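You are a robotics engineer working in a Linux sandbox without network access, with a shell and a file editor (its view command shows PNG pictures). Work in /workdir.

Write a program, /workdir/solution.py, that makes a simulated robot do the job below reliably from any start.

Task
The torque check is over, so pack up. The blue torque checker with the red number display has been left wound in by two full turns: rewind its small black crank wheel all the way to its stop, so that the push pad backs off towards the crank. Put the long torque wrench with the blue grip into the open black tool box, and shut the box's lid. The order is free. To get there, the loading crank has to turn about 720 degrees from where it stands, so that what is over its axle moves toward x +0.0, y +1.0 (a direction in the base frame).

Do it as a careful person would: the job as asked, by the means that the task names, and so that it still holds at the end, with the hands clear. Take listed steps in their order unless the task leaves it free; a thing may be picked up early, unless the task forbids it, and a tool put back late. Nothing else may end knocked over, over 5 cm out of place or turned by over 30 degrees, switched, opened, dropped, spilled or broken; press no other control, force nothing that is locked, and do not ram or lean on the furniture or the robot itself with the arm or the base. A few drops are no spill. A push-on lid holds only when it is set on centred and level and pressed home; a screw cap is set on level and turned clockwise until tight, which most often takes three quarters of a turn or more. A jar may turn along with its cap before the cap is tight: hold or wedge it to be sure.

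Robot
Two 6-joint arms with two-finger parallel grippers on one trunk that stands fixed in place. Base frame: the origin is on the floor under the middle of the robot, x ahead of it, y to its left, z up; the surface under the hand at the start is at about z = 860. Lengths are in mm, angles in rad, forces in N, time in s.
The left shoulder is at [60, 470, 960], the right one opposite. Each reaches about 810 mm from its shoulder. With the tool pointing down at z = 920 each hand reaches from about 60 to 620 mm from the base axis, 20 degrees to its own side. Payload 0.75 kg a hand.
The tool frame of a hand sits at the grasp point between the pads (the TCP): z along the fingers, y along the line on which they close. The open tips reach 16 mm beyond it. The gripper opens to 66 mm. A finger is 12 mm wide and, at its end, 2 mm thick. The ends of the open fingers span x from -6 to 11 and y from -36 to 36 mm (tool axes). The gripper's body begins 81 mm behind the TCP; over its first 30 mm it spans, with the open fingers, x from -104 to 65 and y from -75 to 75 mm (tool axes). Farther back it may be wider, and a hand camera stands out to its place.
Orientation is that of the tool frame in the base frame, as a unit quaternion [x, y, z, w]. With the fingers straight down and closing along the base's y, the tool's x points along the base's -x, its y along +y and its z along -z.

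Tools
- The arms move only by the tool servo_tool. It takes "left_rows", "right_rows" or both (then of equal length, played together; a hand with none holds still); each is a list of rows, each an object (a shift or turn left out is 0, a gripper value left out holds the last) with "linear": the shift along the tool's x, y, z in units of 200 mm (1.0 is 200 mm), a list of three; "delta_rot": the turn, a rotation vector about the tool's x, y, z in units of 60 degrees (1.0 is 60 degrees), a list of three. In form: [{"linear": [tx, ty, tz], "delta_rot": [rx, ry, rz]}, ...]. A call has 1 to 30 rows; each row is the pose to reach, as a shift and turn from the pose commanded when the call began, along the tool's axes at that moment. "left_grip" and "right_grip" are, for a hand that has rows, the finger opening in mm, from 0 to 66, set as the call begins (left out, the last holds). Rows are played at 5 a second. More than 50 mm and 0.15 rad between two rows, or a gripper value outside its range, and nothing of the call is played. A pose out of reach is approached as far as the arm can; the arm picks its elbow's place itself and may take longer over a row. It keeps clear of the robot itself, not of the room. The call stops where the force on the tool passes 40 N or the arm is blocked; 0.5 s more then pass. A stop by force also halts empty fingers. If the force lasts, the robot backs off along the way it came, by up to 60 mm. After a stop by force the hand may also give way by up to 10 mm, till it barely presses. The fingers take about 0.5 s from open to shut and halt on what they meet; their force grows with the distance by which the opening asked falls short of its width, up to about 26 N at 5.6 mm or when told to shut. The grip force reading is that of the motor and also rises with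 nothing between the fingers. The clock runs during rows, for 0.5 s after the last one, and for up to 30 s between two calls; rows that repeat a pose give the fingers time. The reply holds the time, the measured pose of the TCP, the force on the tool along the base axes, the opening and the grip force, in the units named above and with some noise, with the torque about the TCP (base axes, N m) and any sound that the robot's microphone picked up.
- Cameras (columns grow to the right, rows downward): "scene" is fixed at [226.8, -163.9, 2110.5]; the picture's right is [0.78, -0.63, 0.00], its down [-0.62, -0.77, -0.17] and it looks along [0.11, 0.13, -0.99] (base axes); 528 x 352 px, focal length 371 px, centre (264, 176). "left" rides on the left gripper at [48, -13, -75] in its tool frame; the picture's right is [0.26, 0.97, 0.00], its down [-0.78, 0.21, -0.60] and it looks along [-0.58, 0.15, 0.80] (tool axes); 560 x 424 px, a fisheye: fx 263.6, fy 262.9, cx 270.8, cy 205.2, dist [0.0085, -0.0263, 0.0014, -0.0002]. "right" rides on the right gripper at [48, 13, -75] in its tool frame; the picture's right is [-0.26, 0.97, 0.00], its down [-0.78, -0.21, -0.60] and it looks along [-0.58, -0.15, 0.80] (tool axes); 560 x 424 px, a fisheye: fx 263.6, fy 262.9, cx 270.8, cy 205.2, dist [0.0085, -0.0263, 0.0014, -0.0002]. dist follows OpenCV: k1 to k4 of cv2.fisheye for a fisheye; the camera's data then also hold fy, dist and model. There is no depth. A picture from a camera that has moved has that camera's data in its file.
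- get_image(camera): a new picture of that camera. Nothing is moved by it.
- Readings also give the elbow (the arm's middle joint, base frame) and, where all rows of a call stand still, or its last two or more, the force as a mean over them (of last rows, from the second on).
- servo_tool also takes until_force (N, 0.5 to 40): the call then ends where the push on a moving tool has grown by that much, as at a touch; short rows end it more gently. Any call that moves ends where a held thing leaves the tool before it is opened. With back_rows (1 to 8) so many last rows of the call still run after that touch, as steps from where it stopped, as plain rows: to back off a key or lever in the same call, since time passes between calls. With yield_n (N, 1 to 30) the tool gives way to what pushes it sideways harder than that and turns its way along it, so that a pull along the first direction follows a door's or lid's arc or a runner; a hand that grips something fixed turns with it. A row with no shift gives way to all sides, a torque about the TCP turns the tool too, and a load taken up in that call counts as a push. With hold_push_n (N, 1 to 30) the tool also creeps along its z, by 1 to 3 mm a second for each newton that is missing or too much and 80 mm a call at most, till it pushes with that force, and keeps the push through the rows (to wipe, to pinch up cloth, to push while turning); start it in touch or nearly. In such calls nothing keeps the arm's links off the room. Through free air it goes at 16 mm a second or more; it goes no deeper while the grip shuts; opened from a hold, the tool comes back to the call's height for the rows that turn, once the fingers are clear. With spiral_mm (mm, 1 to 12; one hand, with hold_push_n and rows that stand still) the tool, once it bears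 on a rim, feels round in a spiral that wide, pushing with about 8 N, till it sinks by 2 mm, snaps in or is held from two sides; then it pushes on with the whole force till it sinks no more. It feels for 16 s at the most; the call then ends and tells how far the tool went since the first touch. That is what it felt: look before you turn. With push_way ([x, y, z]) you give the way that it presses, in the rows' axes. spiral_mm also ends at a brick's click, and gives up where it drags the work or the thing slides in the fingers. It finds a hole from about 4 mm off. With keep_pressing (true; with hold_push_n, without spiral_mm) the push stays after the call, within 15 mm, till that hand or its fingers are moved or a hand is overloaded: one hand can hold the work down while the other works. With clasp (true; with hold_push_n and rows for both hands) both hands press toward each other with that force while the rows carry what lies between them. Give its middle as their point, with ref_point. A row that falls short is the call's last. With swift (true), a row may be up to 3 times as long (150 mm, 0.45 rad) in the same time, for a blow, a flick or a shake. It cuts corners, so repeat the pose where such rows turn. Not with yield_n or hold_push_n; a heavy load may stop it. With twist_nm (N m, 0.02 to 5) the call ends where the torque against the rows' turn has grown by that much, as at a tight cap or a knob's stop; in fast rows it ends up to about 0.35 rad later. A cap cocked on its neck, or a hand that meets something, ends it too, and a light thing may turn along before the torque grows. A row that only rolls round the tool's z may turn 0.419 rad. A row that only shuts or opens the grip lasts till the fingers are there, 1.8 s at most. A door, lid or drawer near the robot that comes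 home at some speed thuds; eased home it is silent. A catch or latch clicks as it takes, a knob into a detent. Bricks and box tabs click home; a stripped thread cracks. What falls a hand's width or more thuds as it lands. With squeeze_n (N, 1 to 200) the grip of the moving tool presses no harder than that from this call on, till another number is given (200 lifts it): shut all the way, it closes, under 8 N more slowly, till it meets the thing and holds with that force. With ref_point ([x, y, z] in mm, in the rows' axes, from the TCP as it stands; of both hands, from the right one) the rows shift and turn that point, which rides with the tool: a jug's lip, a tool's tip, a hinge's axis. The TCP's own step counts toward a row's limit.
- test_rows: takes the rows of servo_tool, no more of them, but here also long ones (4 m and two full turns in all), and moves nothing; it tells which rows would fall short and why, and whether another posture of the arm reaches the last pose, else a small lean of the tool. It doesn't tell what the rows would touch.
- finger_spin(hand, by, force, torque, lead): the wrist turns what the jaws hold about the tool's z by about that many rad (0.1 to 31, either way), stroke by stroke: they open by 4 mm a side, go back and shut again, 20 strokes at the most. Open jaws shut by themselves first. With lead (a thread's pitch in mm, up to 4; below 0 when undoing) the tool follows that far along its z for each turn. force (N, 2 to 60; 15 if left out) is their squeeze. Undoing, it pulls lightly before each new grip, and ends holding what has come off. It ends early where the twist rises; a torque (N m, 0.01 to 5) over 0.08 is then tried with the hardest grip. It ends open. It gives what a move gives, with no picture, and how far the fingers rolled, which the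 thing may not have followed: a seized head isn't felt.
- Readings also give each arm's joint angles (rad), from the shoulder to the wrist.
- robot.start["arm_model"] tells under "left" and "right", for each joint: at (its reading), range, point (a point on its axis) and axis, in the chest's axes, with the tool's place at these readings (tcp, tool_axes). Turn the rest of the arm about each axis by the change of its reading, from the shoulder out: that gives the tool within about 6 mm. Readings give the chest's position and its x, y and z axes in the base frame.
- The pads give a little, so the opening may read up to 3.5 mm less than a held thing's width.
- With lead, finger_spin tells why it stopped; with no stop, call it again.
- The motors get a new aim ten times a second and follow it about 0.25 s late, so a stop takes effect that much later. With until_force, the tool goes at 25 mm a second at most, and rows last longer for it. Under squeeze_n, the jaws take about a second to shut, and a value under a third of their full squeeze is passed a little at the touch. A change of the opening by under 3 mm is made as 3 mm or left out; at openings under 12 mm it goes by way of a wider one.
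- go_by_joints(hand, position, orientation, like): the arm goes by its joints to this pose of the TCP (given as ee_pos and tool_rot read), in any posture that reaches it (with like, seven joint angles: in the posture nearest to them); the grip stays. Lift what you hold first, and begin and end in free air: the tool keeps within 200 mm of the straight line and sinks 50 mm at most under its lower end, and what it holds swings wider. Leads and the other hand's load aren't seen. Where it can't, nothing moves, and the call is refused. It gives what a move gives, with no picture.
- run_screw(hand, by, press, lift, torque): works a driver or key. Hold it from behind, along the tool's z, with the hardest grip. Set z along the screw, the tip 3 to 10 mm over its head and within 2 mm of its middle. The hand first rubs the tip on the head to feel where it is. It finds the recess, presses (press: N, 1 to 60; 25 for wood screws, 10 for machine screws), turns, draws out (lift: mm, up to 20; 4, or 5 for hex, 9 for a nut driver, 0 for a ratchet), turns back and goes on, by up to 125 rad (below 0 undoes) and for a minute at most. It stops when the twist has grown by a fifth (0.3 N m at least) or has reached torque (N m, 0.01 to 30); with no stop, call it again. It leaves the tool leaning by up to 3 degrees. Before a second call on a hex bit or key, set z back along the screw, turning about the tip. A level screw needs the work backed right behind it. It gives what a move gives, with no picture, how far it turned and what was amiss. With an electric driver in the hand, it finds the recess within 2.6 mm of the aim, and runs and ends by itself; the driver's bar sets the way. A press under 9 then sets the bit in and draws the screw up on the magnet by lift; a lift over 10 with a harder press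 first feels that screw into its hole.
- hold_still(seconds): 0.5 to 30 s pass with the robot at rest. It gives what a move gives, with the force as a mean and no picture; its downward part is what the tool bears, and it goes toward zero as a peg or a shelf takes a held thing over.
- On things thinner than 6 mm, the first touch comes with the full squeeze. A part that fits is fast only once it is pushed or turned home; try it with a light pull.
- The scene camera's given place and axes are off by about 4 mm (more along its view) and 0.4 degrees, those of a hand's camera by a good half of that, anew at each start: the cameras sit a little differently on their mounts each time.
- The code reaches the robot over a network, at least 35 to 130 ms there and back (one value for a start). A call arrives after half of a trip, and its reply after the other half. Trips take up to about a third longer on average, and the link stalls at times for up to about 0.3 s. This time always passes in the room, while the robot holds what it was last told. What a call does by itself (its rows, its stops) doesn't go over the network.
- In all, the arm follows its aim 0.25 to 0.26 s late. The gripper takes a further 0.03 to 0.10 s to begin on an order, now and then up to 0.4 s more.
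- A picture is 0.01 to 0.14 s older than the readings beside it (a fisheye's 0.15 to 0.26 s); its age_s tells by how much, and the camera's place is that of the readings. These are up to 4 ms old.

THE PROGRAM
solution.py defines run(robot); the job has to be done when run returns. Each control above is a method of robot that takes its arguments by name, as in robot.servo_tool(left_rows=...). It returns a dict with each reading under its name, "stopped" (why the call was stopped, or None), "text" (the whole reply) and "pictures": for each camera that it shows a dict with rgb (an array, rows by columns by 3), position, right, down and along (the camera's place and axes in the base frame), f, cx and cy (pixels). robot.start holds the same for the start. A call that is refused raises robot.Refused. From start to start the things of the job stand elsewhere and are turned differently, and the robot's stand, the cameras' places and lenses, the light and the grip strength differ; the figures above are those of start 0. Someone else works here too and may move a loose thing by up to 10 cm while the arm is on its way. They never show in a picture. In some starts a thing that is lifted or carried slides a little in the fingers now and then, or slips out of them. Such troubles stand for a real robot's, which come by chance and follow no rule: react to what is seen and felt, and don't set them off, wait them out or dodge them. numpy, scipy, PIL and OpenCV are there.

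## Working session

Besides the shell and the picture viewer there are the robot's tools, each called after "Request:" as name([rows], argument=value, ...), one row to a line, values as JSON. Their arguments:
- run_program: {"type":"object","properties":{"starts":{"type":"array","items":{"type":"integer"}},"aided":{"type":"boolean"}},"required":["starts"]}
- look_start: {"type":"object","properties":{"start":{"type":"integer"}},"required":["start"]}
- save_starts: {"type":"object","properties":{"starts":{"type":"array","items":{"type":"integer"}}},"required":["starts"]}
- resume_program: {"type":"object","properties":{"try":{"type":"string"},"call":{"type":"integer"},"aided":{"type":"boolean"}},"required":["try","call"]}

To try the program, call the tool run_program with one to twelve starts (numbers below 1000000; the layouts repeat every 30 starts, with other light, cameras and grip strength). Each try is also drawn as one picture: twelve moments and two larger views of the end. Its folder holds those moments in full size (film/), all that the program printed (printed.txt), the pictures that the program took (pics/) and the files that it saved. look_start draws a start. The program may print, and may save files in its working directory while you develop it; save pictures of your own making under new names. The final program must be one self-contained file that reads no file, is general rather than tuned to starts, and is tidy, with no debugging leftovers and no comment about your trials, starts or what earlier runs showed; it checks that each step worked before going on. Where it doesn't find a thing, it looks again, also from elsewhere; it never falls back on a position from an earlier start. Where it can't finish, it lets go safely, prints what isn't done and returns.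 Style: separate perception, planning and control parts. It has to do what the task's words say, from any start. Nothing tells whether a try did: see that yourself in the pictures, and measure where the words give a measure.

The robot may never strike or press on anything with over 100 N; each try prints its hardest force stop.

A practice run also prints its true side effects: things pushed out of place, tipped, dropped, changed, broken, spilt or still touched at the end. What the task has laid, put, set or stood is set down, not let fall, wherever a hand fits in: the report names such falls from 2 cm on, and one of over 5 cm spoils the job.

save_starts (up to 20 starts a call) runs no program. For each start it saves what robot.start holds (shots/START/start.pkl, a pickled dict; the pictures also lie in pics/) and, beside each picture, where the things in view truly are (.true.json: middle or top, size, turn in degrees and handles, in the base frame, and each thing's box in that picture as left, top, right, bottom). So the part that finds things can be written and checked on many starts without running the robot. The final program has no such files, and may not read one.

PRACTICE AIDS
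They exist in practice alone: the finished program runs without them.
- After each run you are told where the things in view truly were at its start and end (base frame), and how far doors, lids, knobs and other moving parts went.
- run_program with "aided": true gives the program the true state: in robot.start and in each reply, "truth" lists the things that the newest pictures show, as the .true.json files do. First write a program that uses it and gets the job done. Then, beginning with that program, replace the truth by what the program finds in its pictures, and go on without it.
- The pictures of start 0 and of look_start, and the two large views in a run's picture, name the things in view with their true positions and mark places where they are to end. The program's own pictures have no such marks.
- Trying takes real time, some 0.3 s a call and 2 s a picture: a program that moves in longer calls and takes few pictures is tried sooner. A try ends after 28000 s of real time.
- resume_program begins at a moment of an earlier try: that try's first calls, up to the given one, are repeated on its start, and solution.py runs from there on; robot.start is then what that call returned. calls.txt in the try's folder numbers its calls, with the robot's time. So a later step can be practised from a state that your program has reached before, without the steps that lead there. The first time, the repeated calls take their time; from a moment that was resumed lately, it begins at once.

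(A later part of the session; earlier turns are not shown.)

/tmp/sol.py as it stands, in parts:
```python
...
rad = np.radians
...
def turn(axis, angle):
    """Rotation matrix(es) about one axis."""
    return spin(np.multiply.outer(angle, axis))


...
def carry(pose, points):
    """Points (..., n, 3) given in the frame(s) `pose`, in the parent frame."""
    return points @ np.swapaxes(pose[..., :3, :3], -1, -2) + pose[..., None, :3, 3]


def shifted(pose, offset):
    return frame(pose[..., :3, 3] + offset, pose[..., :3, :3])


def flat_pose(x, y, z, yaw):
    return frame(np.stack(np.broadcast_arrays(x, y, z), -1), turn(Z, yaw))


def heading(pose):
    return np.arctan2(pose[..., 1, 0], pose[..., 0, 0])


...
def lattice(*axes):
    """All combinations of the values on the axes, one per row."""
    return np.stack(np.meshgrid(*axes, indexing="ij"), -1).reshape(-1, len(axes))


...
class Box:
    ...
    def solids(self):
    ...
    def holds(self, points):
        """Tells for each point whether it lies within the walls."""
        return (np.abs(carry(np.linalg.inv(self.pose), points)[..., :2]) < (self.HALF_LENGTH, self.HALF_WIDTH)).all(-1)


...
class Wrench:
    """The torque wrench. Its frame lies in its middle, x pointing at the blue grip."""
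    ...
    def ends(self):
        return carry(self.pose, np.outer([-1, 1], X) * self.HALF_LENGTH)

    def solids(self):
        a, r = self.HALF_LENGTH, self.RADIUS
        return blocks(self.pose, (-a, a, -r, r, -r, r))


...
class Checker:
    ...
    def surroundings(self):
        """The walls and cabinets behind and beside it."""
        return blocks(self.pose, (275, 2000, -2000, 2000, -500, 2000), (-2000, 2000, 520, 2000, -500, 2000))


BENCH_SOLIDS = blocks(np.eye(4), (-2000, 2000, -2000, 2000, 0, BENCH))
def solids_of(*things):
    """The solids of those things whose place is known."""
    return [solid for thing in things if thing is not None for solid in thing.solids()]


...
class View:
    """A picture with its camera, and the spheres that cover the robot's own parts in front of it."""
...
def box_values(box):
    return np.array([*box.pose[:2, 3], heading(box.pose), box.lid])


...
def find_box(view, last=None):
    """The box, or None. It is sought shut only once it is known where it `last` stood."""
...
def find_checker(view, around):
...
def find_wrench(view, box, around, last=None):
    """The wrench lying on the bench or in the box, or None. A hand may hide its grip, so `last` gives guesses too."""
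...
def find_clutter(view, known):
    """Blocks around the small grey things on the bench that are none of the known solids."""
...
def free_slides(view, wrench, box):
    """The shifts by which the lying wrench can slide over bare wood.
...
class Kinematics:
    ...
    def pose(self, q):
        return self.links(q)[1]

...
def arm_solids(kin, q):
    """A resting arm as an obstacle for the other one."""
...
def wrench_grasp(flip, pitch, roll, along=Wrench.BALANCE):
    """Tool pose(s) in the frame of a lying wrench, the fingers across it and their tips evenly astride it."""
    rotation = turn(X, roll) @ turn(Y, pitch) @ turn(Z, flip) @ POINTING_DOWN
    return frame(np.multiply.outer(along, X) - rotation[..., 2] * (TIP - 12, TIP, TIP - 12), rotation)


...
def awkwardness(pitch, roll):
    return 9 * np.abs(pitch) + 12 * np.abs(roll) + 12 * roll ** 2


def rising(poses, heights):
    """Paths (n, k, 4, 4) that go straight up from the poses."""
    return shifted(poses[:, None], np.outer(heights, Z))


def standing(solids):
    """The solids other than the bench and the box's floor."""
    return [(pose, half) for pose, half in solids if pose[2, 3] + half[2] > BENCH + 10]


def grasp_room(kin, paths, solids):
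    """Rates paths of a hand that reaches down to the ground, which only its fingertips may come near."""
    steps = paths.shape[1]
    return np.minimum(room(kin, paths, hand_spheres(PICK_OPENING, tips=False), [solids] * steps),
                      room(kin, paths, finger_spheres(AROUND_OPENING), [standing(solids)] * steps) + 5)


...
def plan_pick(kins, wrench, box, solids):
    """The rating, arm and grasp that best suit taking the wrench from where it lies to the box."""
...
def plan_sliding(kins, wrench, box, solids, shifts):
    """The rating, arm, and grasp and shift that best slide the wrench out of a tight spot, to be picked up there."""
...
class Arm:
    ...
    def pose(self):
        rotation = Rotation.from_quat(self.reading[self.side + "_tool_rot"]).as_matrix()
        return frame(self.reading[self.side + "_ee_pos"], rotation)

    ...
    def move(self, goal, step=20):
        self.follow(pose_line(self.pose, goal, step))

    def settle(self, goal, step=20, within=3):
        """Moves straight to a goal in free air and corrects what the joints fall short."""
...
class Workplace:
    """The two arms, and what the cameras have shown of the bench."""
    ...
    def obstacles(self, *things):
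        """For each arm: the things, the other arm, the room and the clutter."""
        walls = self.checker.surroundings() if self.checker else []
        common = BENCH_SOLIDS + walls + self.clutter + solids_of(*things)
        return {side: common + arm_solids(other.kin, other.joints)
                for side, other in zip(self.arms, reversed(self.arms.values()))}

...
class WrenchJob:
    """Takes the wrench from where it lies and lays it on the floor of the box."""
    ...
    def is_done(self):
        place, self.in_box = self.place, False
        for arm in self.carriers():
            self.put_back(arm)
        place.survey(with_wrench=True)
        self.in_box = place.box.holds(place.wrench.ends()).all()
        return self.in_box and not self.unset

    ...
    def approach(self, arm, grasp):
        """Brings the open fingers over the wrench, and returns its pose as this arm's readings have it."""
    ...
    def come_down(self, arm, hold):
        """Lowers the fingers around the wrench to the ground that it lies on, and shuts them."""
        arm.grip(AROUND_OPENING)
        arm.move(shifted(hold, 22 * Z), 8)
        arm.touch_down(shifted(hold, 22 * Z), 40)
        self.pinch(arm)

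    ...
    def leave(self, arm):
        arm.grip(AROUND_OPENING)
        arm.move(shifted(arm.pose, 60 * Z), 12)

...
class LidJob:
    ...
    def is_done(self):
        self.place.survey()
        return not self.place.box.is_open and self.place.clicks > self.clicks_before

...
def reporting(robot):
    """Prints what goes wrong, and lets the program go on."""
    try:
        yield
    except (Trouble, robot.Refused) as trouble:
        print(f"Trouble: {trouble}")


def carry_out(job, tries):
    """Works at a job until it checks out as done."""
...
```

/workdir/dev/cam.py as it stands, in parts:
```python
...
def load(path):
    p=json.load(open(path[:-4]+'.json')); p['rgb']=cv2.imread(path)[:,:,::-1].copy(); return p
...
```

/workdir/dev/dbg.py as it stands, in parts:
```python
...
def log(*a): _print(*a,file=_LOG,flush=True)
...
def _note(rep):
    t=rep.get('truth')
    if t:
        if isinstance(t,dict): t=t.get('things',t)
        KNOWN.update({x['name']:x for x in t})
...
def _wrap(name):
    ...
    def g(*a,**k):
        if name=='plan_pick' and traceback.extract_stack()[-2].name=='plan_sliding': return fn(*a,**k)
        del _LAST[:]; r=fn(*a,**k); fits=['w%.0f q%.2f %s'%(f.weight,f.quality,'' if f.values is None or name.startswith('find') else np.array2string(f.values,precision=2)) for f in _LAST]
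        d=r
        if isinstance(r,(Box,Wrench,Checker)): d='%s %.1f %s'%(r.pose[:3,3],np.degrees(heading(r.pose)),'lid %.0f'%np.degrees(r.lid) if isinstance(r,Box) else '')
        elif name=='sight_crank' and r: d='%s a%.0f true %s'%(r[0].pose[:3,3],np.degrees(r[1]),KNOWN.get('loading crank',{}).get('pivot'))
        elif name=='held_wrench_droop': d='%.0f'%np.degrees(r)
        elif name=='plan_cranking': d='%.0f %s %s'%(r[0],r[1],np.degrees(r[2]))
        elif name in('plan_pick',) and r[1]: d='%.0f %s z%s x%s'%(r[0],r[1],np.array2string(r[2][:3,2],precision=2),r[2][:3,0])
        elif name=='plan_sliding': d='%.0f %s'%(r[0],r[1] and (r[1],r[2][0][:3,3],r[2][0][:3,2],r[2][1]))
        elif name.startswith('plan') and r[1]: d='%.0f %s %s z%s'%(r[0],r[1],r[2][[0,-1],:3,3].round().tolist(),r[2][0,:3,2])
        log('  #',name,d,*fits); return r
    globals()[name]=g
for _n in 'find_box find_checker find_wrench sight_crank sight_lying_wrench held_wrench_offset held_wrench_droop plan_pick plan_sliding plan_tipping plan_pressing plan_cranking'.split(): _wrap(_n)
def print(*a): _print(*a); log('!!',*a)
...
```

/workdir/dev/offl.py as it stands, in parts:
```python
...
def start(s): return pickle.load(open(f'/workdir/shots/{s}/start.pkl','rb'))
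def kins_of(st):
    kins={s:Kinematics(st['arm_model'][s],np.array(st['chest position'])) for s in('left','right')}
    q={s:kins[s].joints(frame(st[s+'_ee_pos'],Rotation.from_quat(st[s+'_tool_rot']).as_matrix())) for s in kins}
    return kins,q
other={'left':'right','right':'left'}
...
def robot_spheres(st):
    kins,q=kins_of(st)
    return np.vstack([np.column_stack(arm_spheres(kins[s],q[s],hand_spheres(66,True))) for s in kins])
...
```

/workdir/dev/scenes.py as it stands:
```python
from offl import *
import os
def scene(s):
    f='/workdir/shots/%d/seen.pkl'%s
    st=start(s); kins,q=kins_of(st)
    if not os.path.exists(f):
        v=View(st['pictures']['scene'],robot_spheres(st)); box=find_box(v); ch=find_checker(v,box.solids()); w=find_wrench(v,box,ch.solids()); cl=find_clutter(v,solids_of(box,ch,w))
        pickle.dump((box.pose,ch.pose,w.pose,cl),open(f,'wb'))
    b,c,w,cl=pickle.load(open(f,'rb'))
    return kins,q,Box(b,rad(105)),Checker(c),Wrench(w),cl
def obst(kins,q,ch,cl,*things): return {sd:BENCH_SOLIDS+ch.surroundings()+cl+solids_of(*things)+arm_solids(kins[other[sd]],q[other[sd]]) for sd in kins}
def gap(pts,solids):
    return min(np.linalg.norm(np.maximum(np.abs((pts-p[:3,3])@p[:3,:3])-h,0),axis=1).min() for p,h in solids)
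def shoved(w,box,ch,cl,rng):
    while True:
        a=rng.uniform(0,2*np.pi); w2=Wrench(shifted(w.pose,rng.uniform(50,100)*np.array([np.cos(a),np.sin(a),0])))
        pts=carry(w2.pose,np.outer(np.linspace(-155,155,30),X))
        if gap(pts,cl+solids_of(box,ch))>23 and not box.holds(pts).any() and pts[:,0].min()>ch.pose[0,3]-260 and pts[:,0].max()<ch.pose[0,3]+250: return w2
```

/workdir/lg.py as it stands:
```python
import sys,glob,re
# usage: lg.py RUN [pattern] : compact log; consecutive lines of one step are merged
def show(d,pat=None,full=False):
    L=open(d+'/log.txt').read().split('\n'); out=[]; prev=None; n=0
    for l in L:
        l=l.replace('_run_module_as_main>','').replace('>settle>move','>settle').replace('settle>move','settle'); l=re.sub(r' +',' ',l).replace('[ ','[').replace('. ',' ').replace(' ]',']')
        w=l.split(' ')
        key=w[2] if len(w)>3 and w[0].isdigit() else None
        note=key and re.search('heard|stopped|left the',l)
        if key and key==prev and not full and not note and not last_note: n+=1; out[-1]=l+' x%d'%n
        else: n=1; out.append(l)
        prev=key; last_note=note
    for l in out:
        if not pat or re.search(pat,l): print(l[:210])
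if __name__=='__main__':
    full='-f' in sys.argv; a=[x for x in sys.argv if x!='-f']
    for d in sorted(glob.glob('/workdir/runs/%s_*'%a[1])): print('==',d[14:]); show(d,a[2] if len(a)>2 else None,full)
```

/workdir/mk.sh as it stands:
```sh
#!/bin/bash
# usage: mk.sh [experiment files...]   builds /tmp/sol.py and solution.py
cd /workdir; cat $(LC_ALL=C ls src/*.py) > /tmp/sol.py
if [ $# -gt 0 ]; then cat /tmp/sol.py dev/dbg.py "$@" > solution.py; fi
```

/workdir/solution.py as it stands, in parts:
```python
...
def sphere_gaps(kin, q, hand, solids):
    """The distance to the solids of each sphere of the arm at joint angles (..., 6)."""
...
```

```bash
cd /workdir && python lg.py 050 "!!|plan_|find_wrench|sight|lift|reach_out|droop|offset|slide>move" | cut -c1-190
```

```text
== 050_start215
 # find_wrench [522.1 -239.5 873] -165.7 w82 q0.56 w76 q0.16 
!! set-up 18.247970331553603 [-24.9 97.7 0]
 # find_wrench [520.4 -240.4 873] -165.5 w66 q0.57 w76 q0.16 
 # find_wrench [521.1 -240.2 873] -165.5 w68 q0.55 w78 q0.06 
 # sight_lying_wrench [520.9 -235.1 873] -166.7 w80 q0.47 [6.71 -4.63 0 -0.01 0.11]
43 r slide>move 17 [362 -174.6 875.1] o23.4 F [-12 -15 0] e1.54 W[491, -147, 873] -168/0 p0 B[464, 134] -103 L105.0 x2
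 # find_wrench [497.1 -153.9 873] -167.3 w66 q0.59 w73 q0.15 
 # plan_pick -8 right z[-0.71 0 -0.71] x[0.7 -0 -0.7]
 # plan_lifting [-12.5 -21.7 110]
 # find_wrench [496.8 -154.9 873] -167.5 w36 q0.57 w74 q0.15 
 # find_wrench None w35 q0.56 w72 q0.06 
!! Trouble: the wrench is not where it was
 # find_wrench [531 -218.1 873] -166.4 w81 q0.56 w71 q0.05 
 # plan_pick -10 right z[-0.64 0.07 -0.76] x[0.8 0.1 -0.6]
 # plan_lifting [0 0 110.]
 # find_wrench [532.8 -217.7 873] -166.4 w54 q0.54 w76 q0.16 
 # find_wrench [533.6 -214.9 873] -167.5 w60 q0.57 w76 q0.16 
 # sight_lying_wrench [527.9 -205.2 873] -168.5 w63 q0.36 [-51.23 -11.44 0 -0.03 -0.12]
169 r lift 12 [511.8 -206.9 983.4] o15.5 F [0 0 -16] e1.52 W[520, -211, 977] -170/0 p0 B[464, 134] -103 L105.0
 # held_wrench_droop 0
182 r reach_out>travel>travel 55 [477.8 103.4 1104.3] o15.5 F [-24 -23 -11] e0.70 W[489, 104, 1115] -106/31 p30 B[464, 134] -103 L105.0
 # held_wrench_offset [2.7 19.9 0] w40 q0.78 [2.7 19.88 0 -0.03 0]
 # find_wrench [476.5 112.6 877] -104.4 w20 q0.38 w82 q0.77 
!! True
== 050_start216
 # find_wrench [474.1 -190.2 873] -175.3 w82 q0.55 w0 q0.00 
!! set-up 16.43721962883838 [-7.3 89.7 0]
 # find_wrench [473.4 -188.8 873] -176.3 w64 q0.58 w0 q0.00 
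 # find_wrench [531.7 -180.3 873] -175.6 w82 q0.58 w0 q0.00 
!! Trouble: the wrench is not where it was
 # find_wrench [573.4 -173.7 873] -175.5 w82 q0.60 w0 q0.00 
 # plan_pick 7 right z[-0.64 0.07 -0.76] x[0.8 0.1 -0.6]
 # plan_lifting [-12.5 -21.7 110]
 # find_wrench None w24 q0.67 w0 q0.00 
!! Trouble: the wrench is not where it was
 # find_wrench [574.4 -172.6 873] -176.2 w82 q0.62 w0 q0.00 
 # plan_pick 6 right z[-0.64 0 -0.77] x[0.8 -0 -0.6]
 # plan_lifting [-23.5 -8.6 110]
 # find_wrench None w26 q0.69 w0 q0.00 
 # find_wrench None w26 q0.69 w0 q0.00 
 # sight_lying_wrench [575 -181.3 873] -178.5 w42 q0.50 [0.34 8.71 0 -0.06 -0.08]
126 r lift 12 [548.4 -188.2 980.8] o15.5 F [2 1 -14] e1.30 W[554, -176, 981] -177/0 p0 B[404, 151] -101 L105.0
 # held_wrench_droop 0
140 r reach_out>travel>travel 62 [397.5 130.3 1106.4] o15.5 F [-16 -19 -8] e0.79 W[392, 148, 1102] -99/27 p25 B[404, 151] -101 L105.0
 # held_wrench_offset [-3.4 -11.9 0] w40 q0.83 [-3.44 -11.91 0 0.01 0]
 # find_wrench [407.2 135.8 877] -100.0 w24 q0.68 w82 q0.74 
!! True
== 050_start218
 # find_wrench [539.1 -185.2 873] 173.6 w82 q0.64 w12 q0.06 
!! set-up 36.72575583662526 [26.7 36.2 0]
 # find_wrench [536.4 -182.9 873] 172.7 w70 q0.55 w22 q0.15 
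 # find_wrench [537.6 -183.2 873] 172.7 w65 q0.54 w11 q0.05 
 # sight_lying_wrench [539.4 -181.9 873] 174.8 w43 q0.61 [2.31 -3.29 0 0.01 0.04]
47 r slide>move 8 [471.4 -143.9 878.1] o23.8 F [-18 -12 -2] e1.24 W[559, -152, 873] 173/1 p0 B[424, 110] -88 L105.0 x2
 # find_wrench [562.2 -153.5 873] 172.5 w80 q0.60 w11 q0.04 
 # plan_pick -8 right z[-0.53 -0.29 -0.8] x[0.8 -0.2 -0.5]
 # plan_lifting [4.3 -24.6 110]
 # find_wrench [561.7 -155.1 873] 173.4 w66 q0.58 w10 q0.03 
 # find_wrench [562.5 -156.8 873] 174.2 w59 q0.51 w21 q0.13 
 # sight_lying_wrench [562.9 -148.3 873] 173.6 w45 q0.48 [5.19 -5.2 0 0.02 -0.01]
148 r lift 12 [542.1 -178.9 983.8] o15.4 F [-2 1 -15] e1.33 W[559, -181, 974] 174/1 p1 B[424, 110] -88 L105.0
 # held_wrench_droop 0
160 r reach_out>travel>travel 49 [444.7 88.7 1106.8] o15.2 F [-23 -22 -12] e0.64 W[451, 105, 1107] -90/38 p29 B[424, 110] -88 L105.0
 # held_wrench_offset [-4.7 10.6 0] w43 q0.83 [-4.72 10.62 0 -0 0]
 # find_wrench [453.2 97.2 877] -89.5 w5 q0.45 w82 q0.78 
!! True
== 050_start225
 # find_wrench [510.6 -179.7 873] -13.1 w80 q0.58 w32 q0.10 
```

Request:
run_program(starts=[245,246], aided=true)

```text
start 245: the program ran to its end; ended at 237 s after 132 calls; force stops 0; side effects: none; picture: runs/051_start245/film.png
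truly, at the start (base frame, mm): loading crank middle [558.0, 420.0, 919.0], turned to 720.0 degrees (shut 0.0, open 1080.0); torque wrench middle [514.0, -233.0, 873.0], turned -168.0 degrees; tool box middle [464.0, 134.0, 921.0], turned -103.0 degrees; tool box lid middle [634.0, 94.0, 1077.0], turned to 105.0 degrees (shut 0.0, open 105.0); tool battery middle [600.0, -341.0, 892.0], turned -90.0 degrees; red rag middle [503.0, -701.0, 861.0], its own corners [[374.0, -638.0, 861.0], [436.0, -825.0, 862.0], [625.0, -763.0, 861.0], [563.0, -576.0, 861.0]], 100% lying open; torque checker push pad middle [674.0, 420.0, 919.0], slid to -0.0 (shut 0.0, open 26.0)
truly, at the end (base frame, mm): loading crank middle [558.0, 420.0, 919.0], turned to 720.0 degrees (shut 0.0, open 1080.0); torque wrench middle [460.0, 130.0, 877.0], turned -105.0 degrees; tool box middle [464.0, 134.0, 922.0], turned -103.0 degrees; tool box lid middle [634.0, 94.0, 1077.0], turned to 105.0 degrees (shut 0.0, open 105.0); tool battery middle [600.0, -341.0, 892.0], turned -90.0 degrees; red rag middle [503.0, -701.0, 861.0], its own corners [[374.0, -638.0, 861.0], [436.0, -825.0, 862.0], [625.0, -763.0, 861.0], [563.0, -576.0, 861.0]], 100% lying open; torque checker push pad middle [674.0, 420.0, 919.0], slid to -0.0 (shut 0.0, open 26.0)
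truly, parts that move: loading crank turns from 0 (shut) to 1080 (open) degrees: 720 at the start, 720 to 720 on the way, 720 at the end; tool box lid turns from 0 (shut) to 105 (open) degrees: 105 at the start, 105 to 105 on the way, 105 at the end; torque checker push pad slides from 0 (shut) to 26 (open) mm: -0 at the start, -0 to -0 on the way, -0 at the end; twelve millimetre brass bolt drawer slides from 0 (shut) to 126 (open) mm: 0 at the start, 0 to 0 on the way, 0 at the end
Trouble: the wrench is not where it was
True

start 246: the program ran to its end; ended at 204 s after 116 calls; force stops 0; side effects: none; picture: runs/051_start246/film.png
truly, at the start (base frame, mm): loading crank middle [508.0, 420.0, 919.0], turned to 720.0 degrees (shut 0.0, open 1080.0); torque wrench middle [480.0, -184.0, 873.0], turned -176.0 degrees; tool box middle [404.0, 151.0, 921.0], turned -101.0 degrees; tool box lid middle [575.0, 118.0, 1077.0], turned to 105.0 degrees (shut 0.0, open 105.0); torque checker push pad middle [624.0, 420.0, 919.0], slid to -0.0 (shut 0.0, open 26.0); red rag middle [453.0, -701.0, 861.0], its own corners [[324.0, -638.0, 861.0], [386.0, -825.0, 862.0], [575.0, -763.0, 861.0], [513.0, -576.0, 861.0]], 100% lying open; tool battery middle [550.0, -281.0, 892.0], turned -90.0 degrees
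truly, at the end (base frame, mm): loading crank middle [508.0, 420.0, 919.0], turned to 720.0 degrees (shut 0.0, open 1080.0); torque wrench middle [410.0, 140.0, 877.0], turned -100.0 degrees; tool box middle [404.0, 151.0, 922.0], turned -101.0 degrees; tool box lid middle [575.0, 118.0, 1077.0], turned to 105.0 degrees (shut 0.0, open 105.0); torque checker push pad middle [624.0, 420.0, 919.0], slid to -0.0 (shut 0.0, open 26.0); red rag middle [453.0, -701.0, 861.0], its own corners [[324.0, -638.0, 861.0], [386.0, -825.0, 862.0], [575.0, -763.0, 861.0], [513.0, -576.0, 861.0]], 100% lying open; tool battery middle [550.0, -281.0, 892.0], turned -90.0 degrees
truly, parts that move: loading crank turns from 0 (shut) to 1080 (open) degrees: 720 at the start, 720 to 720 on the way, 720 at the end; tool box lid turns from 0 (shut) to 105 (open) degrees: 105 at the start, 105 to 105 on the way, 105 at the end; torque checker push pad slides from 0 (shut) to 26 (open) mm: -0 at the start, -0 to -0 on the way, -0 at the end; battery charger power switch turns from 0 (shut) to 90 (open) degrees: 0 at the start, 0 to 0 on the way, 0 at the end
True
```

```bash
cd /workdir && python lg.py 051 "!!|plan_|find_wrench|sight|lift|reach_out|droop|offset|slide>move" | cut -c1-190
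```

```text
== 051_start245
 # find_wrench [501.7 -231.9 873] -168.3 w82 q0.58 w75 q-0.05 
!! set-up 19.89541977059292 [-20.5 98.7 0]
 # find_wrench [499.9 -233.1 873] -167.6 w42 q0.62 w78 q0.05 
 # find_wrench [501.5 -233.8 873] -166.9 w49 q0.62 w76 q0.04 
 # sight_lying_wrench [502.9 -237.8 873] -166.8 w22 q0.69 [-1.9 6.03 0 0.02 0.17]
49 r slide>move 17 [354.4 -178.7 874.9] o23.5 F [-10 -15 3] e1.59 W[501, -151, 873] -170/0 p0 B[464, 134] -103 L105.0 x2
 # find_wrench [487.6 -149.5 873] -170.0 w82 q0.60 w77 q0.04 
 # plan_pick -3 right z[-0.71 0 -0.71] x[0.7 -0 -0.7]
 # plan_lifting [-19.2 -16.1 110]
 # find_wrench None w9 q0.50 w76 q0.05 
!! Trouble: the wrench is not where it was
 # find_wrench [487.6 -149.3 873] -170.0 w82 q0.59 w76 q0.04 
 # plan_pick -3 right z[-0.71 0 -0.71] x[0.7 -0 -0.7]
 # plan_lifting [-19.2 -16.1 110]
 # find_wrench None w9 q0.50 w76 q0.04 
 # find_wrench None w8 q0.41 w77 q0.03 
 # sight_lying_wrench [487.7 -150.1 873] -169.2 w55 q0.48 [-21.9 0.52 0 0.01 -0.01]
175 r lift 12 [475.5 -158.4 991.2] o15.4 F [1 -1 -16] e1.58 W[481, -163, 984] -170/1 p1 B[464, 134] -103 L105.0
 # held_wrench_droop 0
188 r reach_out>travel>travel 56 [445.8 121 1110.7] o15.4 F [-21 -19 -7] e0.77 W[458, 119, 1120] -106/33 p32 B[464, 134] -103 L105.0
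 # held_wrench_offset [4.7 2.1 0] w36 q0.84 [4.66 2.06 0 -0.06 0]
 # find_wrench [448.7 129.3 877] -104.4 w11 q0.45 w76 q0.75 
!! True
== 051_start246
 # find_wrench [483.1 -182.7 873] -178.3 w82 q0.54 w0 q0.00 
!! set-up 79.44371040694284 [-44.4 23.9 0]
 # find_wrench [486.6 -183.6 873] -175.1 w70 q0.48 w0 q0.00 
 # find_wrench [485.6 -186.4 873] -176.4 w71 q0.45 w0 q0.00 
 # sight_lying_wrench [483.5 -195 873] -177.7 w42 q0.49 [4.63 12.39 0 0.01 0.09]
44 r slide>move 9 [353.9 -181.2 876.9] o23.1 F [14 11 -1] e1.58 W[438, -170, 874] -177/0 p0 B[404, 151] -101 L105.0 x2
 # find_wrench [441.9 -167.2 873] -175.9 w82 q0.62 w0 q0.00 
 # plan_pick 4 right z[-0.64 0 -0.77] x[0.8 -0 -0.6]
 # plan_lifting [0 0 110.]
 # find_wrench [442.1 -168.6 873] -175.3 w54 q0.56 w0 q0.00 
 # find_wrench [442.6 -167.7 873] -175.7 w54 q0.52 w0 q0.00 
 # sight_lying_wrench [443.1 -183.9 873] -178.7 w60 q0.36 [-26.49 18.06 0 -0.08 -0.12]
141 r lift 12 [436.9 -186 985.5] o15.3 F [2 0 -14] e1.65 W[441, -172, 983] -175/2 p1 B[404, 151] -101 L105.0
 # held_wrench_droop 0
157 r reach_out>travel>travel 69 [409.5 134.8 1107.6] o15.3 F [-18 -20 -8] e0.71 W[404, 152, 1104] -100/27 p26 B[404, 151] -101 L105.0
 # held_wrench_offset [-10.5 -4.9 0] w56 q0.61 [-10.48 -4.9 0 0.02 0]
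 # find_wrench [416.7 139.9 877] -100.5 w76 q0.26 w82 q0.76 
!! True
```

```bash
cd /workdir && cat > dev/x_near.py <<'E'
def _gap(pts,solids): return min(np.linalg.norm(np.maximum(np.abs((pts-p[:3,3])@p[:3,:3])-h,0),axis=1).min() for p,h in solids)
def run(robot):
    _note(robot.start)
    place=Workplace(robot); job=WrenchJob(place); job.is_done(); w=place.wrench; S=place.obstacles(place.box,place.checker)
    line=np.outer(np.linspace(-155,155,40),X); best=[]; arm=place.arms['right']
    along, flip, pitch, roll = lattice((-90,90,140) , (0, np.pi), rad(np.arange(-40, 41, 20)), rad(np.arange(-18, 19, 9))).T
    grasps=wrench_grasp(flip,pitch,roll,along)
    for d,b,t in lattice((50,75,100),rad(np.arange(30,151,15)),rad([-10,0,10])):
        new=shifted(w.pose,d*turn(Z,b)@X)@flat_pose(0,0,0,t); pts=carry(new,line)
        if _gap(pts,standing(S['right']))<32 or place.box.holds(pts).any(): continue
        paths=np.concatenate([rising(w.pose@grasps,(110,40,0)),rising(new@grasps,(0,60))],1)
        r=grasp_room(arm.kin,paths,S['right'])-awkwardness(pitch,roll)
        if r.max()>0: best.append((_gap(pts+110*Z,place.box.solids()),new,grasps[np.argmax(r)]))
    g,new,grasp=min(best,key=lambda b:b[0]); log('!! set-up',g,new[:3,3])
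    with reporting(robot):
        lying=job.approach(arm,grasp); job.come_down(arm,lying@grasp); arm.move(shifted(arm.pose,3*Z))
        arm.settle(new@np.linalg.inv(w.pose)@arm.pose,6); job.leave(arm)
    _pl=plan_lifting
    def pl(*a):
        r=_pl(*a); log('  # plan_lifting',r[-1]); return r
    globals()['plan_lifting']=pl
    globals()['plan_sliding']=lambda *a:(-99,None,None)
    _dr=held_wrench_droop; n=[0]
    def dr(*a):
        n[0]+=1; return _dr(*a) if n[0]>1 else rad(9)
    globals()['held_wrench_droop']=dr
    print(carry_out(job,6))
E
./mk.sh dev/x_near.py
```

```text
(no output)
```

Request:
run_program(starts=[275,276,278], aided=true)

```text
start 275: the program ran to its end; ended at 254 s after 154 calls; force stops 0; side effects: none; picture: runs/052_start275/film.png
truly, at the start (base frame, mm): loading crank middle [558.0, 420.0, 919.0], turned to 720.0 degrees (shut 0.0, open 1080.0); torque wrench middle [514.0, -233.0, 873.0], turned -168.0 degrees; tool box middle [464.0, 134.0, 921.0], turned -103.0 degrees; tool box lid middle [634.0, 94.0, 1077.0], turned to 105.0 degrees (shut 0.0, open 105.0); tool battery middle [600.0, -341.0, 892.0], turned -90.0 degrees; red rag middle [503.0, -701.0, 861.0], its own corners [[374.0, -638.0, 861.0], [436.0, -825.0, 862.0], [625.0, -763.0, 861.0], [563.0, -576.0, 861.0]], 100% lying open; torque checker push pad middle [674.0, 420.0, 919.0], slid to -0.0 (shut 0.0, open 26.0)
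truly, at the end (base frame, mm): loading crank middle [558.0, 420.0, 919.0], turned to 720.0 degrees (shut 0.0, open 1080.0); torque wrench middle [468.0, 117.0, 877.0], turned -106.0 degrees; tool box middle [464.0, 134.0, 922.0], turned -103.0 degrees; tool box lid middle [634.0, 94.0, 1077.0], turned to 105.0 degrees (shut 0.0, open 105.0); tool battery middle [600.0, -341.0, 892.0], turned -90.0 degrees; red rag middle [503.0, -701.0, 861.0], its own corners [[374.0, -638.0, 861.0], [436.0, -825.0, 862.0], [625.0, -763.0, 861.0], [563.0, -576.0, 861.0]], 100% lying open; torque checker push pad middle [674.0, 420.0, 919.0], slid to -0.0 (shut 0.0, open 26.0)
truly, parts that move: loading crank turns from 0 (shut) to 1080 (open) degrees: 720 at the start, 720 to 720 on the way, 720 at the end; tool box lid turns from 0 (shut) to 105 (open) degrees: 105 at the start, 105 to 105 on the way, 105 at the end; torque checker push pad slides from 0 (shut) to 26 (open) mm: -0 at the start, -0 to -0 on the way, -0 at the end; thirty millimetre black bolt drawer slides from 0 (shut) to 126 (open) mm: 0 at the start, 0 to 0 on the way, 0 at the end; twelve millimetre black bolt drawer slides from 0 (shut) to 126 (open) mm: 0 at the start, 0 to 0 on the way, 0 at the end; twelve millimetre brass bolt drawer slides from 0 (shut) to 126 (open) mm: 0 at the start, 0 to 0 on the way, 0 at the end; thirty millimetre stainless bolt drawer slides from 0 (shut) to 126 (open) mm: 0 at the start, 0 to 0 on the way, 0 at the end; battery charger power switch turns from 0 (shut) to 90 (open) degrees: 0 at the start, 0 to 0 on the way, 0 at the end
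Trouble: the wrench is not where it was
Trouble: the wrench droops in the fingers
True

start 276: the program ran to its end; ended at 331 s after 197 calls; force stops 0; side effects: none; picture: runs/052_start276/film.png
truly, at the start (base frame, mm): loading crank middle [508.0, 420.0, 919.0], turned to 720.0 degrees (shut 0.0, open 1080.0); torque wrench middle [480.0, -184.0, 873.0], turned -176.0 degrees; tool box middle [404.0, 151.0, 921.0], turned -101.0 degrees; tool box lid middle [575.0, 118.0, 1077.0], turned to 105.0 degrees (shut 0.0, open 105.0); torque checker push pad middle [624.0, 420.0, 919.0], slid to -0.0 (shut 0.0, open 26.0); red rag middle [453.0, -701.0, 861.0], its own corners [[324.0, -638.0, 861.0], [386.0, -825.0, 862.0], [575.0, -763.0, 861.0], [513.0, -576.0, 861.0]], 100% lying open; tool battery middle [550.0, -281.0, 892.0], turned -90.0 degrees
truly, at the end (base frame, mm): loading crank middle [508.0, 420.0, 919.0], turned to 720.0 degrees (shut 0.0, open 1080.0); torque wrench middle [411.0, 144.0, 877.0], turned -101.0 degrees; tool box middle [404.0, 151.0, 922.0], turned -101.0 degrees; tool box lid middle [576.0, 119.0, 1077.0], turned to 105.0 degrees (shut 0.0, open 105.0); torque checker push pad middle [624.0, 420.0, 919.0], slid to -0.0 (shut 0.0, open 26.0); red rag middle [453.0, -701.0, 861.0], its own corners [[324.0, -638.0, 861.0], [386.0, -825.0, 862.0], [575.0, -763.0, 861.0], [513.0, -576.0, 861.0]], 100% lying open; tool battery middle [550.0, -281.0, 892.0], turned -90.0 degrees
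truly, parts that move: loading crank turns from 0 (shut) to 1080 (open) degrees: 720 at the start, 720 to 720 on the way, 720 at the end; tool box lid turns from 0 (shut) to 105 (open) degrees: 105 at the start, 105 to 105 on the way, 105 at the end; torque checker push pad slides from 0 (shut) to 26 (open) mm: -0 at the start, -0 to -0 on the way, -0 at the end; thirty millimetre black bolt drawer slides from 0 (shut) to 126 (open) mm: 0 at the start, 0 to 0 on the way, 0 at the end; twelve millimetre black bolt drawer slides from 0 (shut) to 126 (open) mm: 0 at the start, 0 to 0 on the way, 0 at the end; battery charger power switch turns from 0 (shut) to 90 (open) degrees: 0 at the start, 0 to 0 on the way, 0 at the end; thirty millimetre stainless bolt drawer slides from 0 (shut) to 126 (open) mm: 0 at the start, 0 to 0 on the way, 0 at the end
Trouble: the wrench is not where it was
Trouble: the wrench droops in the fingers
True

start 278: the program ran to its end; ended at 61 s after 14 calls; force stops 0; side effects: none; picture: runs/052_start278/film.png
truly, at the start (base frame, mm): loading crank middle [558.0, 420.0, 919.0], turned to 720.0 degrees (shut 0.0, open 1080.0); torque wrench middle [536.0, -183.0, 873.0], turned 173.0 degrees; tool box middle [424.0, 110.0, 921.0], turned -88.0 degrees; tool box lid middle [598.0, 115.0, 1077.0], turned to 105.0 degrees (shut 0.0, open 105.0); red rag middle [503.0, -701.0, 861.0], its own corners [[374.0, -638.0, 861.0], [436.0, -825.0, 862.0], [625.0, -763.0, 861.0], [563.0, -576.0, 861.0]], 100% lying open; tool battery middle [600.0, -301.0, 892.0], turned -90.0 degrees; torque checker push pad middle [674.0, 420.0, 919.0], slid to -0.0 (shut 0.0, open 26.0)
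truly, at the end (base frame, mm): loading crank middle [558.0, 420.0, 919.0], turned to 720.0 degrees (shut 0.0, open 1080.0); torque wrench middle [495.0, -128.0, 873.0], turned 173.0 degrees; tool box middle [424.0, 110.0, 921.0], turned -88.0 degrees; tool box lid middle [598.0, 115.0, 1077.0], turned to 105.0 degrees (shut 0.0, open 105.0); red rag middle [503.0, -701.0, 861.0], its own corners [[374.0, -638.0, 861.0], [436.0, -825.0, 862.0], [625.0, -763.0, 861.0], [563.0, -576.0, 861.0]], 100% lying open; tool battery middle [600.0, -301.0, 892.0], turned -90.0 degrees; torque checker push pad middle [674.0, 420.0, 919.0], slid to -0.0 (shut 0.0, open 26.0)
truly, parts that move: loading crank turns from 0 (shut) to 1080 (open) degrees: 720 at the start, 720 to 720 on the way, 720 at the end; tool box lid turns from 0 (shut) to 105 (open) degrees: 105 at the start, 105 to 105 on the way, 105 at the end; torque checker push pad slides from 0 (shut) to 26 (open) mm: -0 at the start, -0 to -0 on the way, -0 at the end
Trouble: the wrench is not where it was
Trouble: no hand has the room and reach to slide the wrench clear
Trouble: no hand has the room and reach to slide the wrench clear
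Trouble: no hand has the room and reach to slide the wrench clear
Trouble: no hand has the room and reach to slide the wrench clear
Trouble: no hand has the room and reach to slide the wrench clear
Trouble: no hand has the room and reach to slide the wrench clear
False
```

```bash
cd /workdir && python lg.py 052 "!!|plan_|find_wrench|sight|lift|reach_out|droop|offset|settle>move|put_back" | cut -c1-190
```

```text
== 052_start275
 # find_wrench [510.2 -229.8 873] -167.8 w82 q0.63 w0 q0.00 
!! set-up 2.5937450582553696 [460.2 -143.2 873]
 # find_wrench None w6 q0.64 w0 q0.00 
!! Trouble: the wrench is not where it was
 # find_wrench [510.4 -229.8 873] -167.8 w82 q0.63 w0 q0.00 
 # plan_pick -10 right z[-0.64 0.07 -0.76] x[0.8 0.1 -0.6]
 # plan_lifting [0 0 110.]
 # find_wrench None w6 q0.64 w0 q0.00 
 # find_wrench None w6 q0.65 w0 q0.00 
 # sight_lying_wrench [511 -232.5 873] -166.8 w50 q0.53 [-6.16 2.63 0 0.02 -0.01]
104 r lift 12 [502.3 -238.2 986.6] o15.2 F [0 -1 -16] e1.62 W[512, -241, 981] -168/1 p0 B[464, 134] -103 L105.0
!! Trouble: the wrench droops in the fingers
104 r put_back>travel>travel 1 [503 -237.8 989.5] o15.2 F [0 -1 -16] e1.62 W[513, -241, 984] -168/1 p1 B[464, 134] -103 L105.0
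107 r put_back>back_out 10 [503.8 -237 900.6] o15.2 F [1 4 3] e1.75 W[513, -242, 894] -169/1 p1 B[464, 134] -103 L105.0
113 r put_back>set_down>touch_down 1 [505.1 -235.6 879.6] o15.2 F [-3 0 9] e1.77 W[514, -242, 873] -169/0 p0 B[464, 134] -103 L105.0 x7
115 r put_back>set_down>grip 4 [506.9 -235.2 881.2] o40.4 F [-3 -3 -1] e1.77 W[515, -242, 873] -169/0 p0 B[464, 134] -103 L105.0
118 r put_back>move 10 [503.3 -237.5 987.7] o40.4 F [0 -2 -10] e1.62 W[515, -242, 873] -169/0 p0 B[464, 134] -103 L105.0
 # find_wrench [511 -238.6 873] -169.2 w82 q0.64 w0 q0.00 
 # plan_pick -10 right z[-0.64 0.07 -0.76] x[0.8 0.1 -0.6]
 # plan_lifting [0 0 110.]
 # find_wrench None w6 q0.65 w0 q0.00 
 # find_wrench None w6 q0.64 w0 q0.00 
 # sight_lying_wrench [511.6 -241.5 873] -168.1 w49 q0.51 [-6.74 2.9 0 0.02 -0.01]
191 r lift 12 [506.9 -246.6 985.6] o15.2 F [0 1 -15] e1.64 W[514, -250, 980] -169/2 p0 B[464, 134] -103 L105.0
 # held_wrench_droop 0
203 r reach_out>travel>travel 55 [470.2 110.2 1102.5] o15.2 F [-21 -21 -8] e0.70 W[481, 111, 1111] -107/30 p29 B[464, 134] -103 L105.0
 # held_wrench_offset [-3.7 11.6 0] w34 q0.83 [-3.7 11.56 0 -0.06 0]
 # find_wrench [469.9 119.5 877] -106.4 w6 q0.65 w74 q0.75 
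!! True
== 052_start276
 # find_wrench [472 -181.9 873] -175.3 w82 q0.56 w0 q0.00 
!! set-up 18.905326888682815 [452.5 -109.5 873]
 # find_wrench [472.1 -181.4 873] -175.4 w72 q0.54 w0 q0.00 
 # find_wrench [471 -182.1 873] -175.0 w61 q0.47 w0 q0.00 
 # sight_lying_wrench [473 -194.8 873] -178.3 w33 q0.51 [16.77 12.04 0 -0.06 0.21]
 # find_wrench [455.4 -111.3 873] -165.7 w71 q0.56 w0 q0.00 
 # plan_pick 2 right z[-0.64 -0.07 -0.76] x[0.8 -0.1 -0.6]
 # plan_lifting [4.3 -24.6 110]
 # find_wrench None w6 q0.52 w0 q0.00 
!! Trouble: the wrench is not where it was
 # find_wrench [455.3 -110.9 873] -165.9 w71 q0.58 w0 q0.00 
 # plan_pick 2 right z[-0.64 -0.07 -0.76] x[0.8 -0.1 -0.6]
 # plan_lifting [4.3 -24.6 110]
 # find_wrench None w6 q0.51 w0 q0.00 
 # find_wrench None w5 q0.47 w0 q0.00 
 # sight_lying_wrench [459.2 -126.3 873] -168.6 w46 q0.45 [14.21 15.3 0 -0.08 -0.14]
171 r lift 12 [463 -152.6 989.1] o15.5 F [1 3 -14] e1.57 W[467, -137, 987] -167/1 p1 B[404, 151] -101 L105.0
!! Trouble: the wrench droops in the fingers
172 r put_back>travel>travel 1 [463.6 -152.5 989.4] o15.5 F [13 14 -5] e1.57 W[468, -137, 988] -168/2 p1 B[404, 151] -101 L105.0
175 r put_back>back_out 10 [459.7 -127.8 901.7] o15.5 F [-9 -12 0] e1.64 W[461, -110, 898] -167/1 p1 B[404, 151] -101 L105.0
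182 r put_back>set_down>touch_down 1 [462 -127.4 877.9] o15.5 F [-2 0 9] e1.66 W[461, -109, 873] -166/0 p0 B[404, 151] -101 L105.0 x8
184 r put_back>set_down>grip 4 [463.4 -127.3 879.3] o40.3 F [-2 -4 -5] e1.66 W[462, -109, 873] -166/0 p0 B[404, 151] -101 L105.0
187 r put_back>move 10 [458.7 -126.1 989.5] o40.3 F [1 0 -9] e1.51 W[462, -109, 873] -166/0 p0 B[404, 151] -101 L105.0
 # find_wrench [454.8 -106.5 873] -164.7 w66 q0.55 w0 q0.00 
 # plan_pick -1 right z[-0.64 -0.07 -0.76] x[0.8 -0.1 -0.6]
 # plan_lifting [-25 -43.3 110]
 # find_wrench None w5 q0.46 w0 q0.00 
 # find_wrench None w6 q0.52 w0 q0.00 
 # sight_lying_wrench [458.5 -120 873] -169.1 w53 q0.39 [-1.13 14.07 0 -0.09 -0.08]
271 r lift 13 [437.8 -165.3 985.7] o15.1 F [3 0 -14] e1.69 W[440, -150, 984] -167/7 p2 B[404, 151] -101 L105.0
 # held_wrench_droop -3
284 r reach_out>travel>travel 57 [396.1 138.9 1105] o15.1 F [-16 -20 -8] e0.74 W[390, 157, 1102] -101/27 p23 B[404, 151] -101 L105.0
 # held_wrench_offset [-8.6 -15.3 0] w48 q0.76 [-8.62 -15.29 0 0.04 0]
 # find_wrench [407.5 146.2 877] -100.6 w5 q0.45 w82 q0.76 
!! True
== 052_start278
 # find_wrench [535.3 -186.9 873] 174.0 w82 q0.58 w0 q0.00 
!! set-up 35.237887802284156 [482.3 -133.8 873]
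 # find_wrench [537.4 -187.1 873] 173.9 w67 q0.50 w0 q0.00 
 # find_wrench [512.7 -158.8 873] 173.9 w60 q0.52 w9 q0.19 
!! Trouble: the wrench is not where it was
 # find_wrench [494.3 -131.4 873] 172.9 w80 q0.60 w78 q0.27 
 # plan_pick (-inf, None, None)
!! Trouble: no hand has the room and reach to slide the wrench clear
 # find_wrench [494.5 -130 873] 172.1 w80 q0.60 w28 q0.27 
 # plan_pick (-inf, None, None)
!! Trouble: no hand has the room and reach to slide the wrench clear
 # find_wrench [494.4 -130.6 873] 172.4 w80 q0.61 w55 q0.02 
 # plan_pick (-inf, None, None)
!! Trouble: no hand has the room and reach to slide the wrench clear
 # find_wrench [494.4 -130.1 873] 172.1 w80 q0.60 w10 q0.13 
 # plan_pick (-inf, None, None)
!! Trouble: no hand has the room and reach to slide the wrench clear
 # find_wrench [494.6 -130.8 873] 172.6 w80 q0.62 w43 q0.26 
 # plan_pick (-inf, None, None)
!! Trouble: no hand has the room and reach to slide the wrench clear
 # find_wrench [494.6 -131 873] 172.7 w80 q0.61 w0 q0.00 
 # plan_pick (-inf, None, None)
!! Trouble: no hand has the room and reach to slide the wrench clear
 # find_wrench [494.3 -130.9 873] 172.7 w80 q0.61 w28 q0.28 
!! False
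```

```bash
cd /workdir/dev && ls ../runs/052_start278/pics | grep scene.png | tr '\n' ' '; cat > t_278.py <<'E'
from offl import *
import glob
st=start(8); kins,q=kins_of(st)
f=sorted(glob.glob('/workdir/runs/052_start278/pics/*scene.png'))[-1]
v=View(load(f),robot_spheres(st))
box=find_box(v); ch=find_checker(v,box.solids()); w=find_wrench(v,box,ch.solids())
print(box_values(box),w.pose[:3,3],np.degrees(heading(w.pose)),carry(np.linalg.inv(box.pose),w.ends()))
cl=find_clutter(v,solids_of(box,ch,w)); print([(p[:2,3].round(),h.round()) for p,h in cl])
S={s:BENCH_SOLIDS+ch.surroundings()+cl+solids_of(box,ch)+arm_solids(kins[other[s]],q[other[s]]) for s in kins}
p=plan_pick(kins,w,box,S); print(p[0],p[1])
sh=free_slides(v,w,box); print(sh.round().tolist()); t=time.time()
ps=plan_sliding(kins,w,box,S,sh); print(ps,time.time()-t)
cv2.imwrite('/tmp/a.png',cv2.resize(cv2.imread(f),None,fx=2,fy=2,interpolation=cv2.INTER_CUBIC))
E
python t_278.py
```

```text
000_scene.png 001_scene.png 005_scene.png 008_scene.png 011_scene.png 012_scene.png 013_scene.png 014_scene.png 015_scene.png 016_scene.png 017_scene.png [428.56 106.86  -1.55   1.83] [ 494.25 -130.88  873.  ] 172.68005822792136 [[ 263.21  225.39   13.  ]
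 [ 214.67 -103.05   13.  ]]
[(array([ 602., -307.]), array([33., 30., 33.]))]
-inf None
[[-45.0, 6.0, 0.0], [-42.0, -17.0, 0.0], [-27.0, -36.0, 0.0], [-6.0, -45.0, 0.0], [17.0, -42.0, 0.0], [36.0, -27.0, 0.0], [45.0, -6.0, 0.0], [-11.0, -89.0, 0.0], [35.0, -83.0, 0.0], [72.0, -55.0, 0.0], [89.0, -11.0, 0.0]]
(np.float64(7.411500878691144), 'right', (array([[  1.  ,  -0.  ,   0.  , -40.  ],
       [ -0.  ,  -0.89,  -0.45,   7.26],
       [  0.  ,   0.45,  -0.89,   3.56],
       [  0.  ,   0.  ,   0.  ,   1.  ]]), array([-11.47, -89.27,   0.  ]))) 3.2267186641693115
```

View /tmp/a.png

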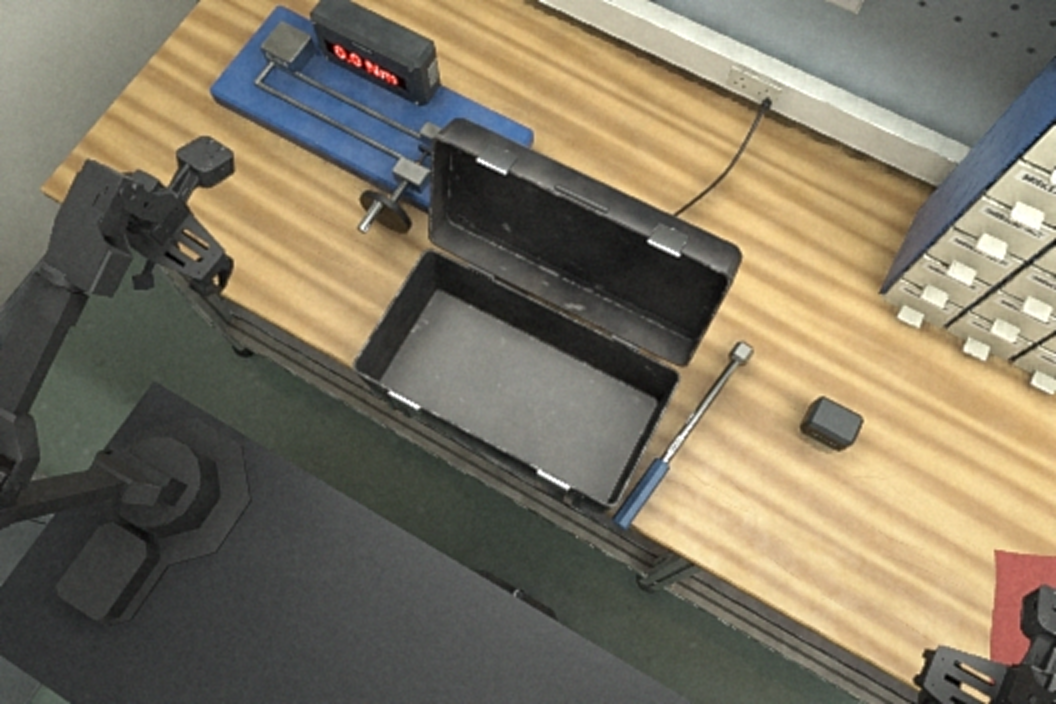

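```bash
cd /workdir/dev && cat > t_tight.py <<'E'
from scenes import *
line=np.outer(np.linspace(-160,160,40),X)
def ok(w2,box,ch,cl,m):
    pts=carry(w2.pose,line)
    return gap(pts,cl+solids_of(box,ch))>m and not box.holds(pts).any() and pts[:,0].min()>ch.pose[0,3]-290 and pts[:,0].max()<ch.pose[0,3]+250
def shove(w,box,ch,cl,rng):
    while True:
        a=rng.uniform(0,2*np.pi); w2=Wrench(shifted(w.pose,rng.uniform(40,100)*np.array([np.cos(a),np.sin(a),0]))@flat_pose(0,0,0,rng.uniform(-.15,.15)))
        if ok(w2,box,ch,cl,15): return w2
for s in map(int,sys.argv[1:]):
    kins,q,box,ch,w,cl=scene(s); rng=np.random.default_rng(s); S=obst(kins,q,ch,cl,box,ch); out=[]
    cands=[shove(w,box,ch,cl,rng) for _ in range(14)]
    for w2 in cands:
        r,side,g=plan_pick(kins,w2,box,S)
        if r>=-5: continue
        d,b=lattice((45, 90), rad(np.arange(0, 360, 30))).T; sh=(d[:,None]*(turn(Z,b)@X))@w2.pose[:3,:3].T
        sh=[x for x in sh if all(ok(Wrench(shifted(w2.pose,k*x)),box,ch,cl,15) for k in (.25,.5,.75,1))]
        r2=plan_sliding(kins,w2,box,S,sh)[0]
        out.append('%.0f/%.0f'%(r,r2))
    print(s,' '.join(out),flush=True)
E
(python t_tight.py 0 1 2 3 4 5 6 7 8 9 > /tmp/c1.txt 2>&1 &) ; python t_tight.py 10 11 12 13 14 15 16 17 18 19 > /tmp/c2.txt 2>&1; while pgrep -f t_tight.py >/dev/null; do sleep 3; done; cat /tmp/c1.txt /tmp/c2.txt
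```

```text
0 
1 -6/20
2 -6/16
3 
4 
5 -11/-8 -11/-8 -11/-8 -13/-9 -13/-9 -11/-9 -15/-8 -13/-9 -11/-8 -12/-8 -14/-10 -12/-9 -10/-8 -13/-10
6 -10/8
7 
8 -8/9 -12/9 -23/3 -19/8 -15/8
9 -10/5 -14/4 -9/5 -7/5 -19/0
10 -11/16 -6/16 -6/9
11 
12 
13 
14 
15 -5/7 -8/7 -11/9 -12/8 -16/10 -11/10
16 
17 
18 
19 
```

```bash
cd /workdir && sed -i "s/plan_pick plan_sliding plan_tipping/plan_pick plan_lifting plan_sliding plan_tipping/; s/        elif name=='plan_sliding':/        elif name=='plan_lifting': d=r[-1]\n        elif name=='plan_sliding':/" dev/dbg.py && cat >> dev/dbg.py <<'E'
import time as _t
_pr=plan_route
def plan_route(kin,a,b,hand,solids):
    t=_t.process_time(); r=_pr(kin,a,b,hand,solids); t=_t.process_time()-t
    g=sphere_gaps(kin,np.array([a,*r]),hand,solids).min(1)
    if t>3 or g.min()<10: log('  # route t%.1f gaps %.0f %.0f %.0f'%(t,g[0],g.min(),g[-1]))
    return r
E
./mk.sh dev/none.py; python -c "import ast;ast.parse(open('solution.py').read())"
```

```text
(no output)
```

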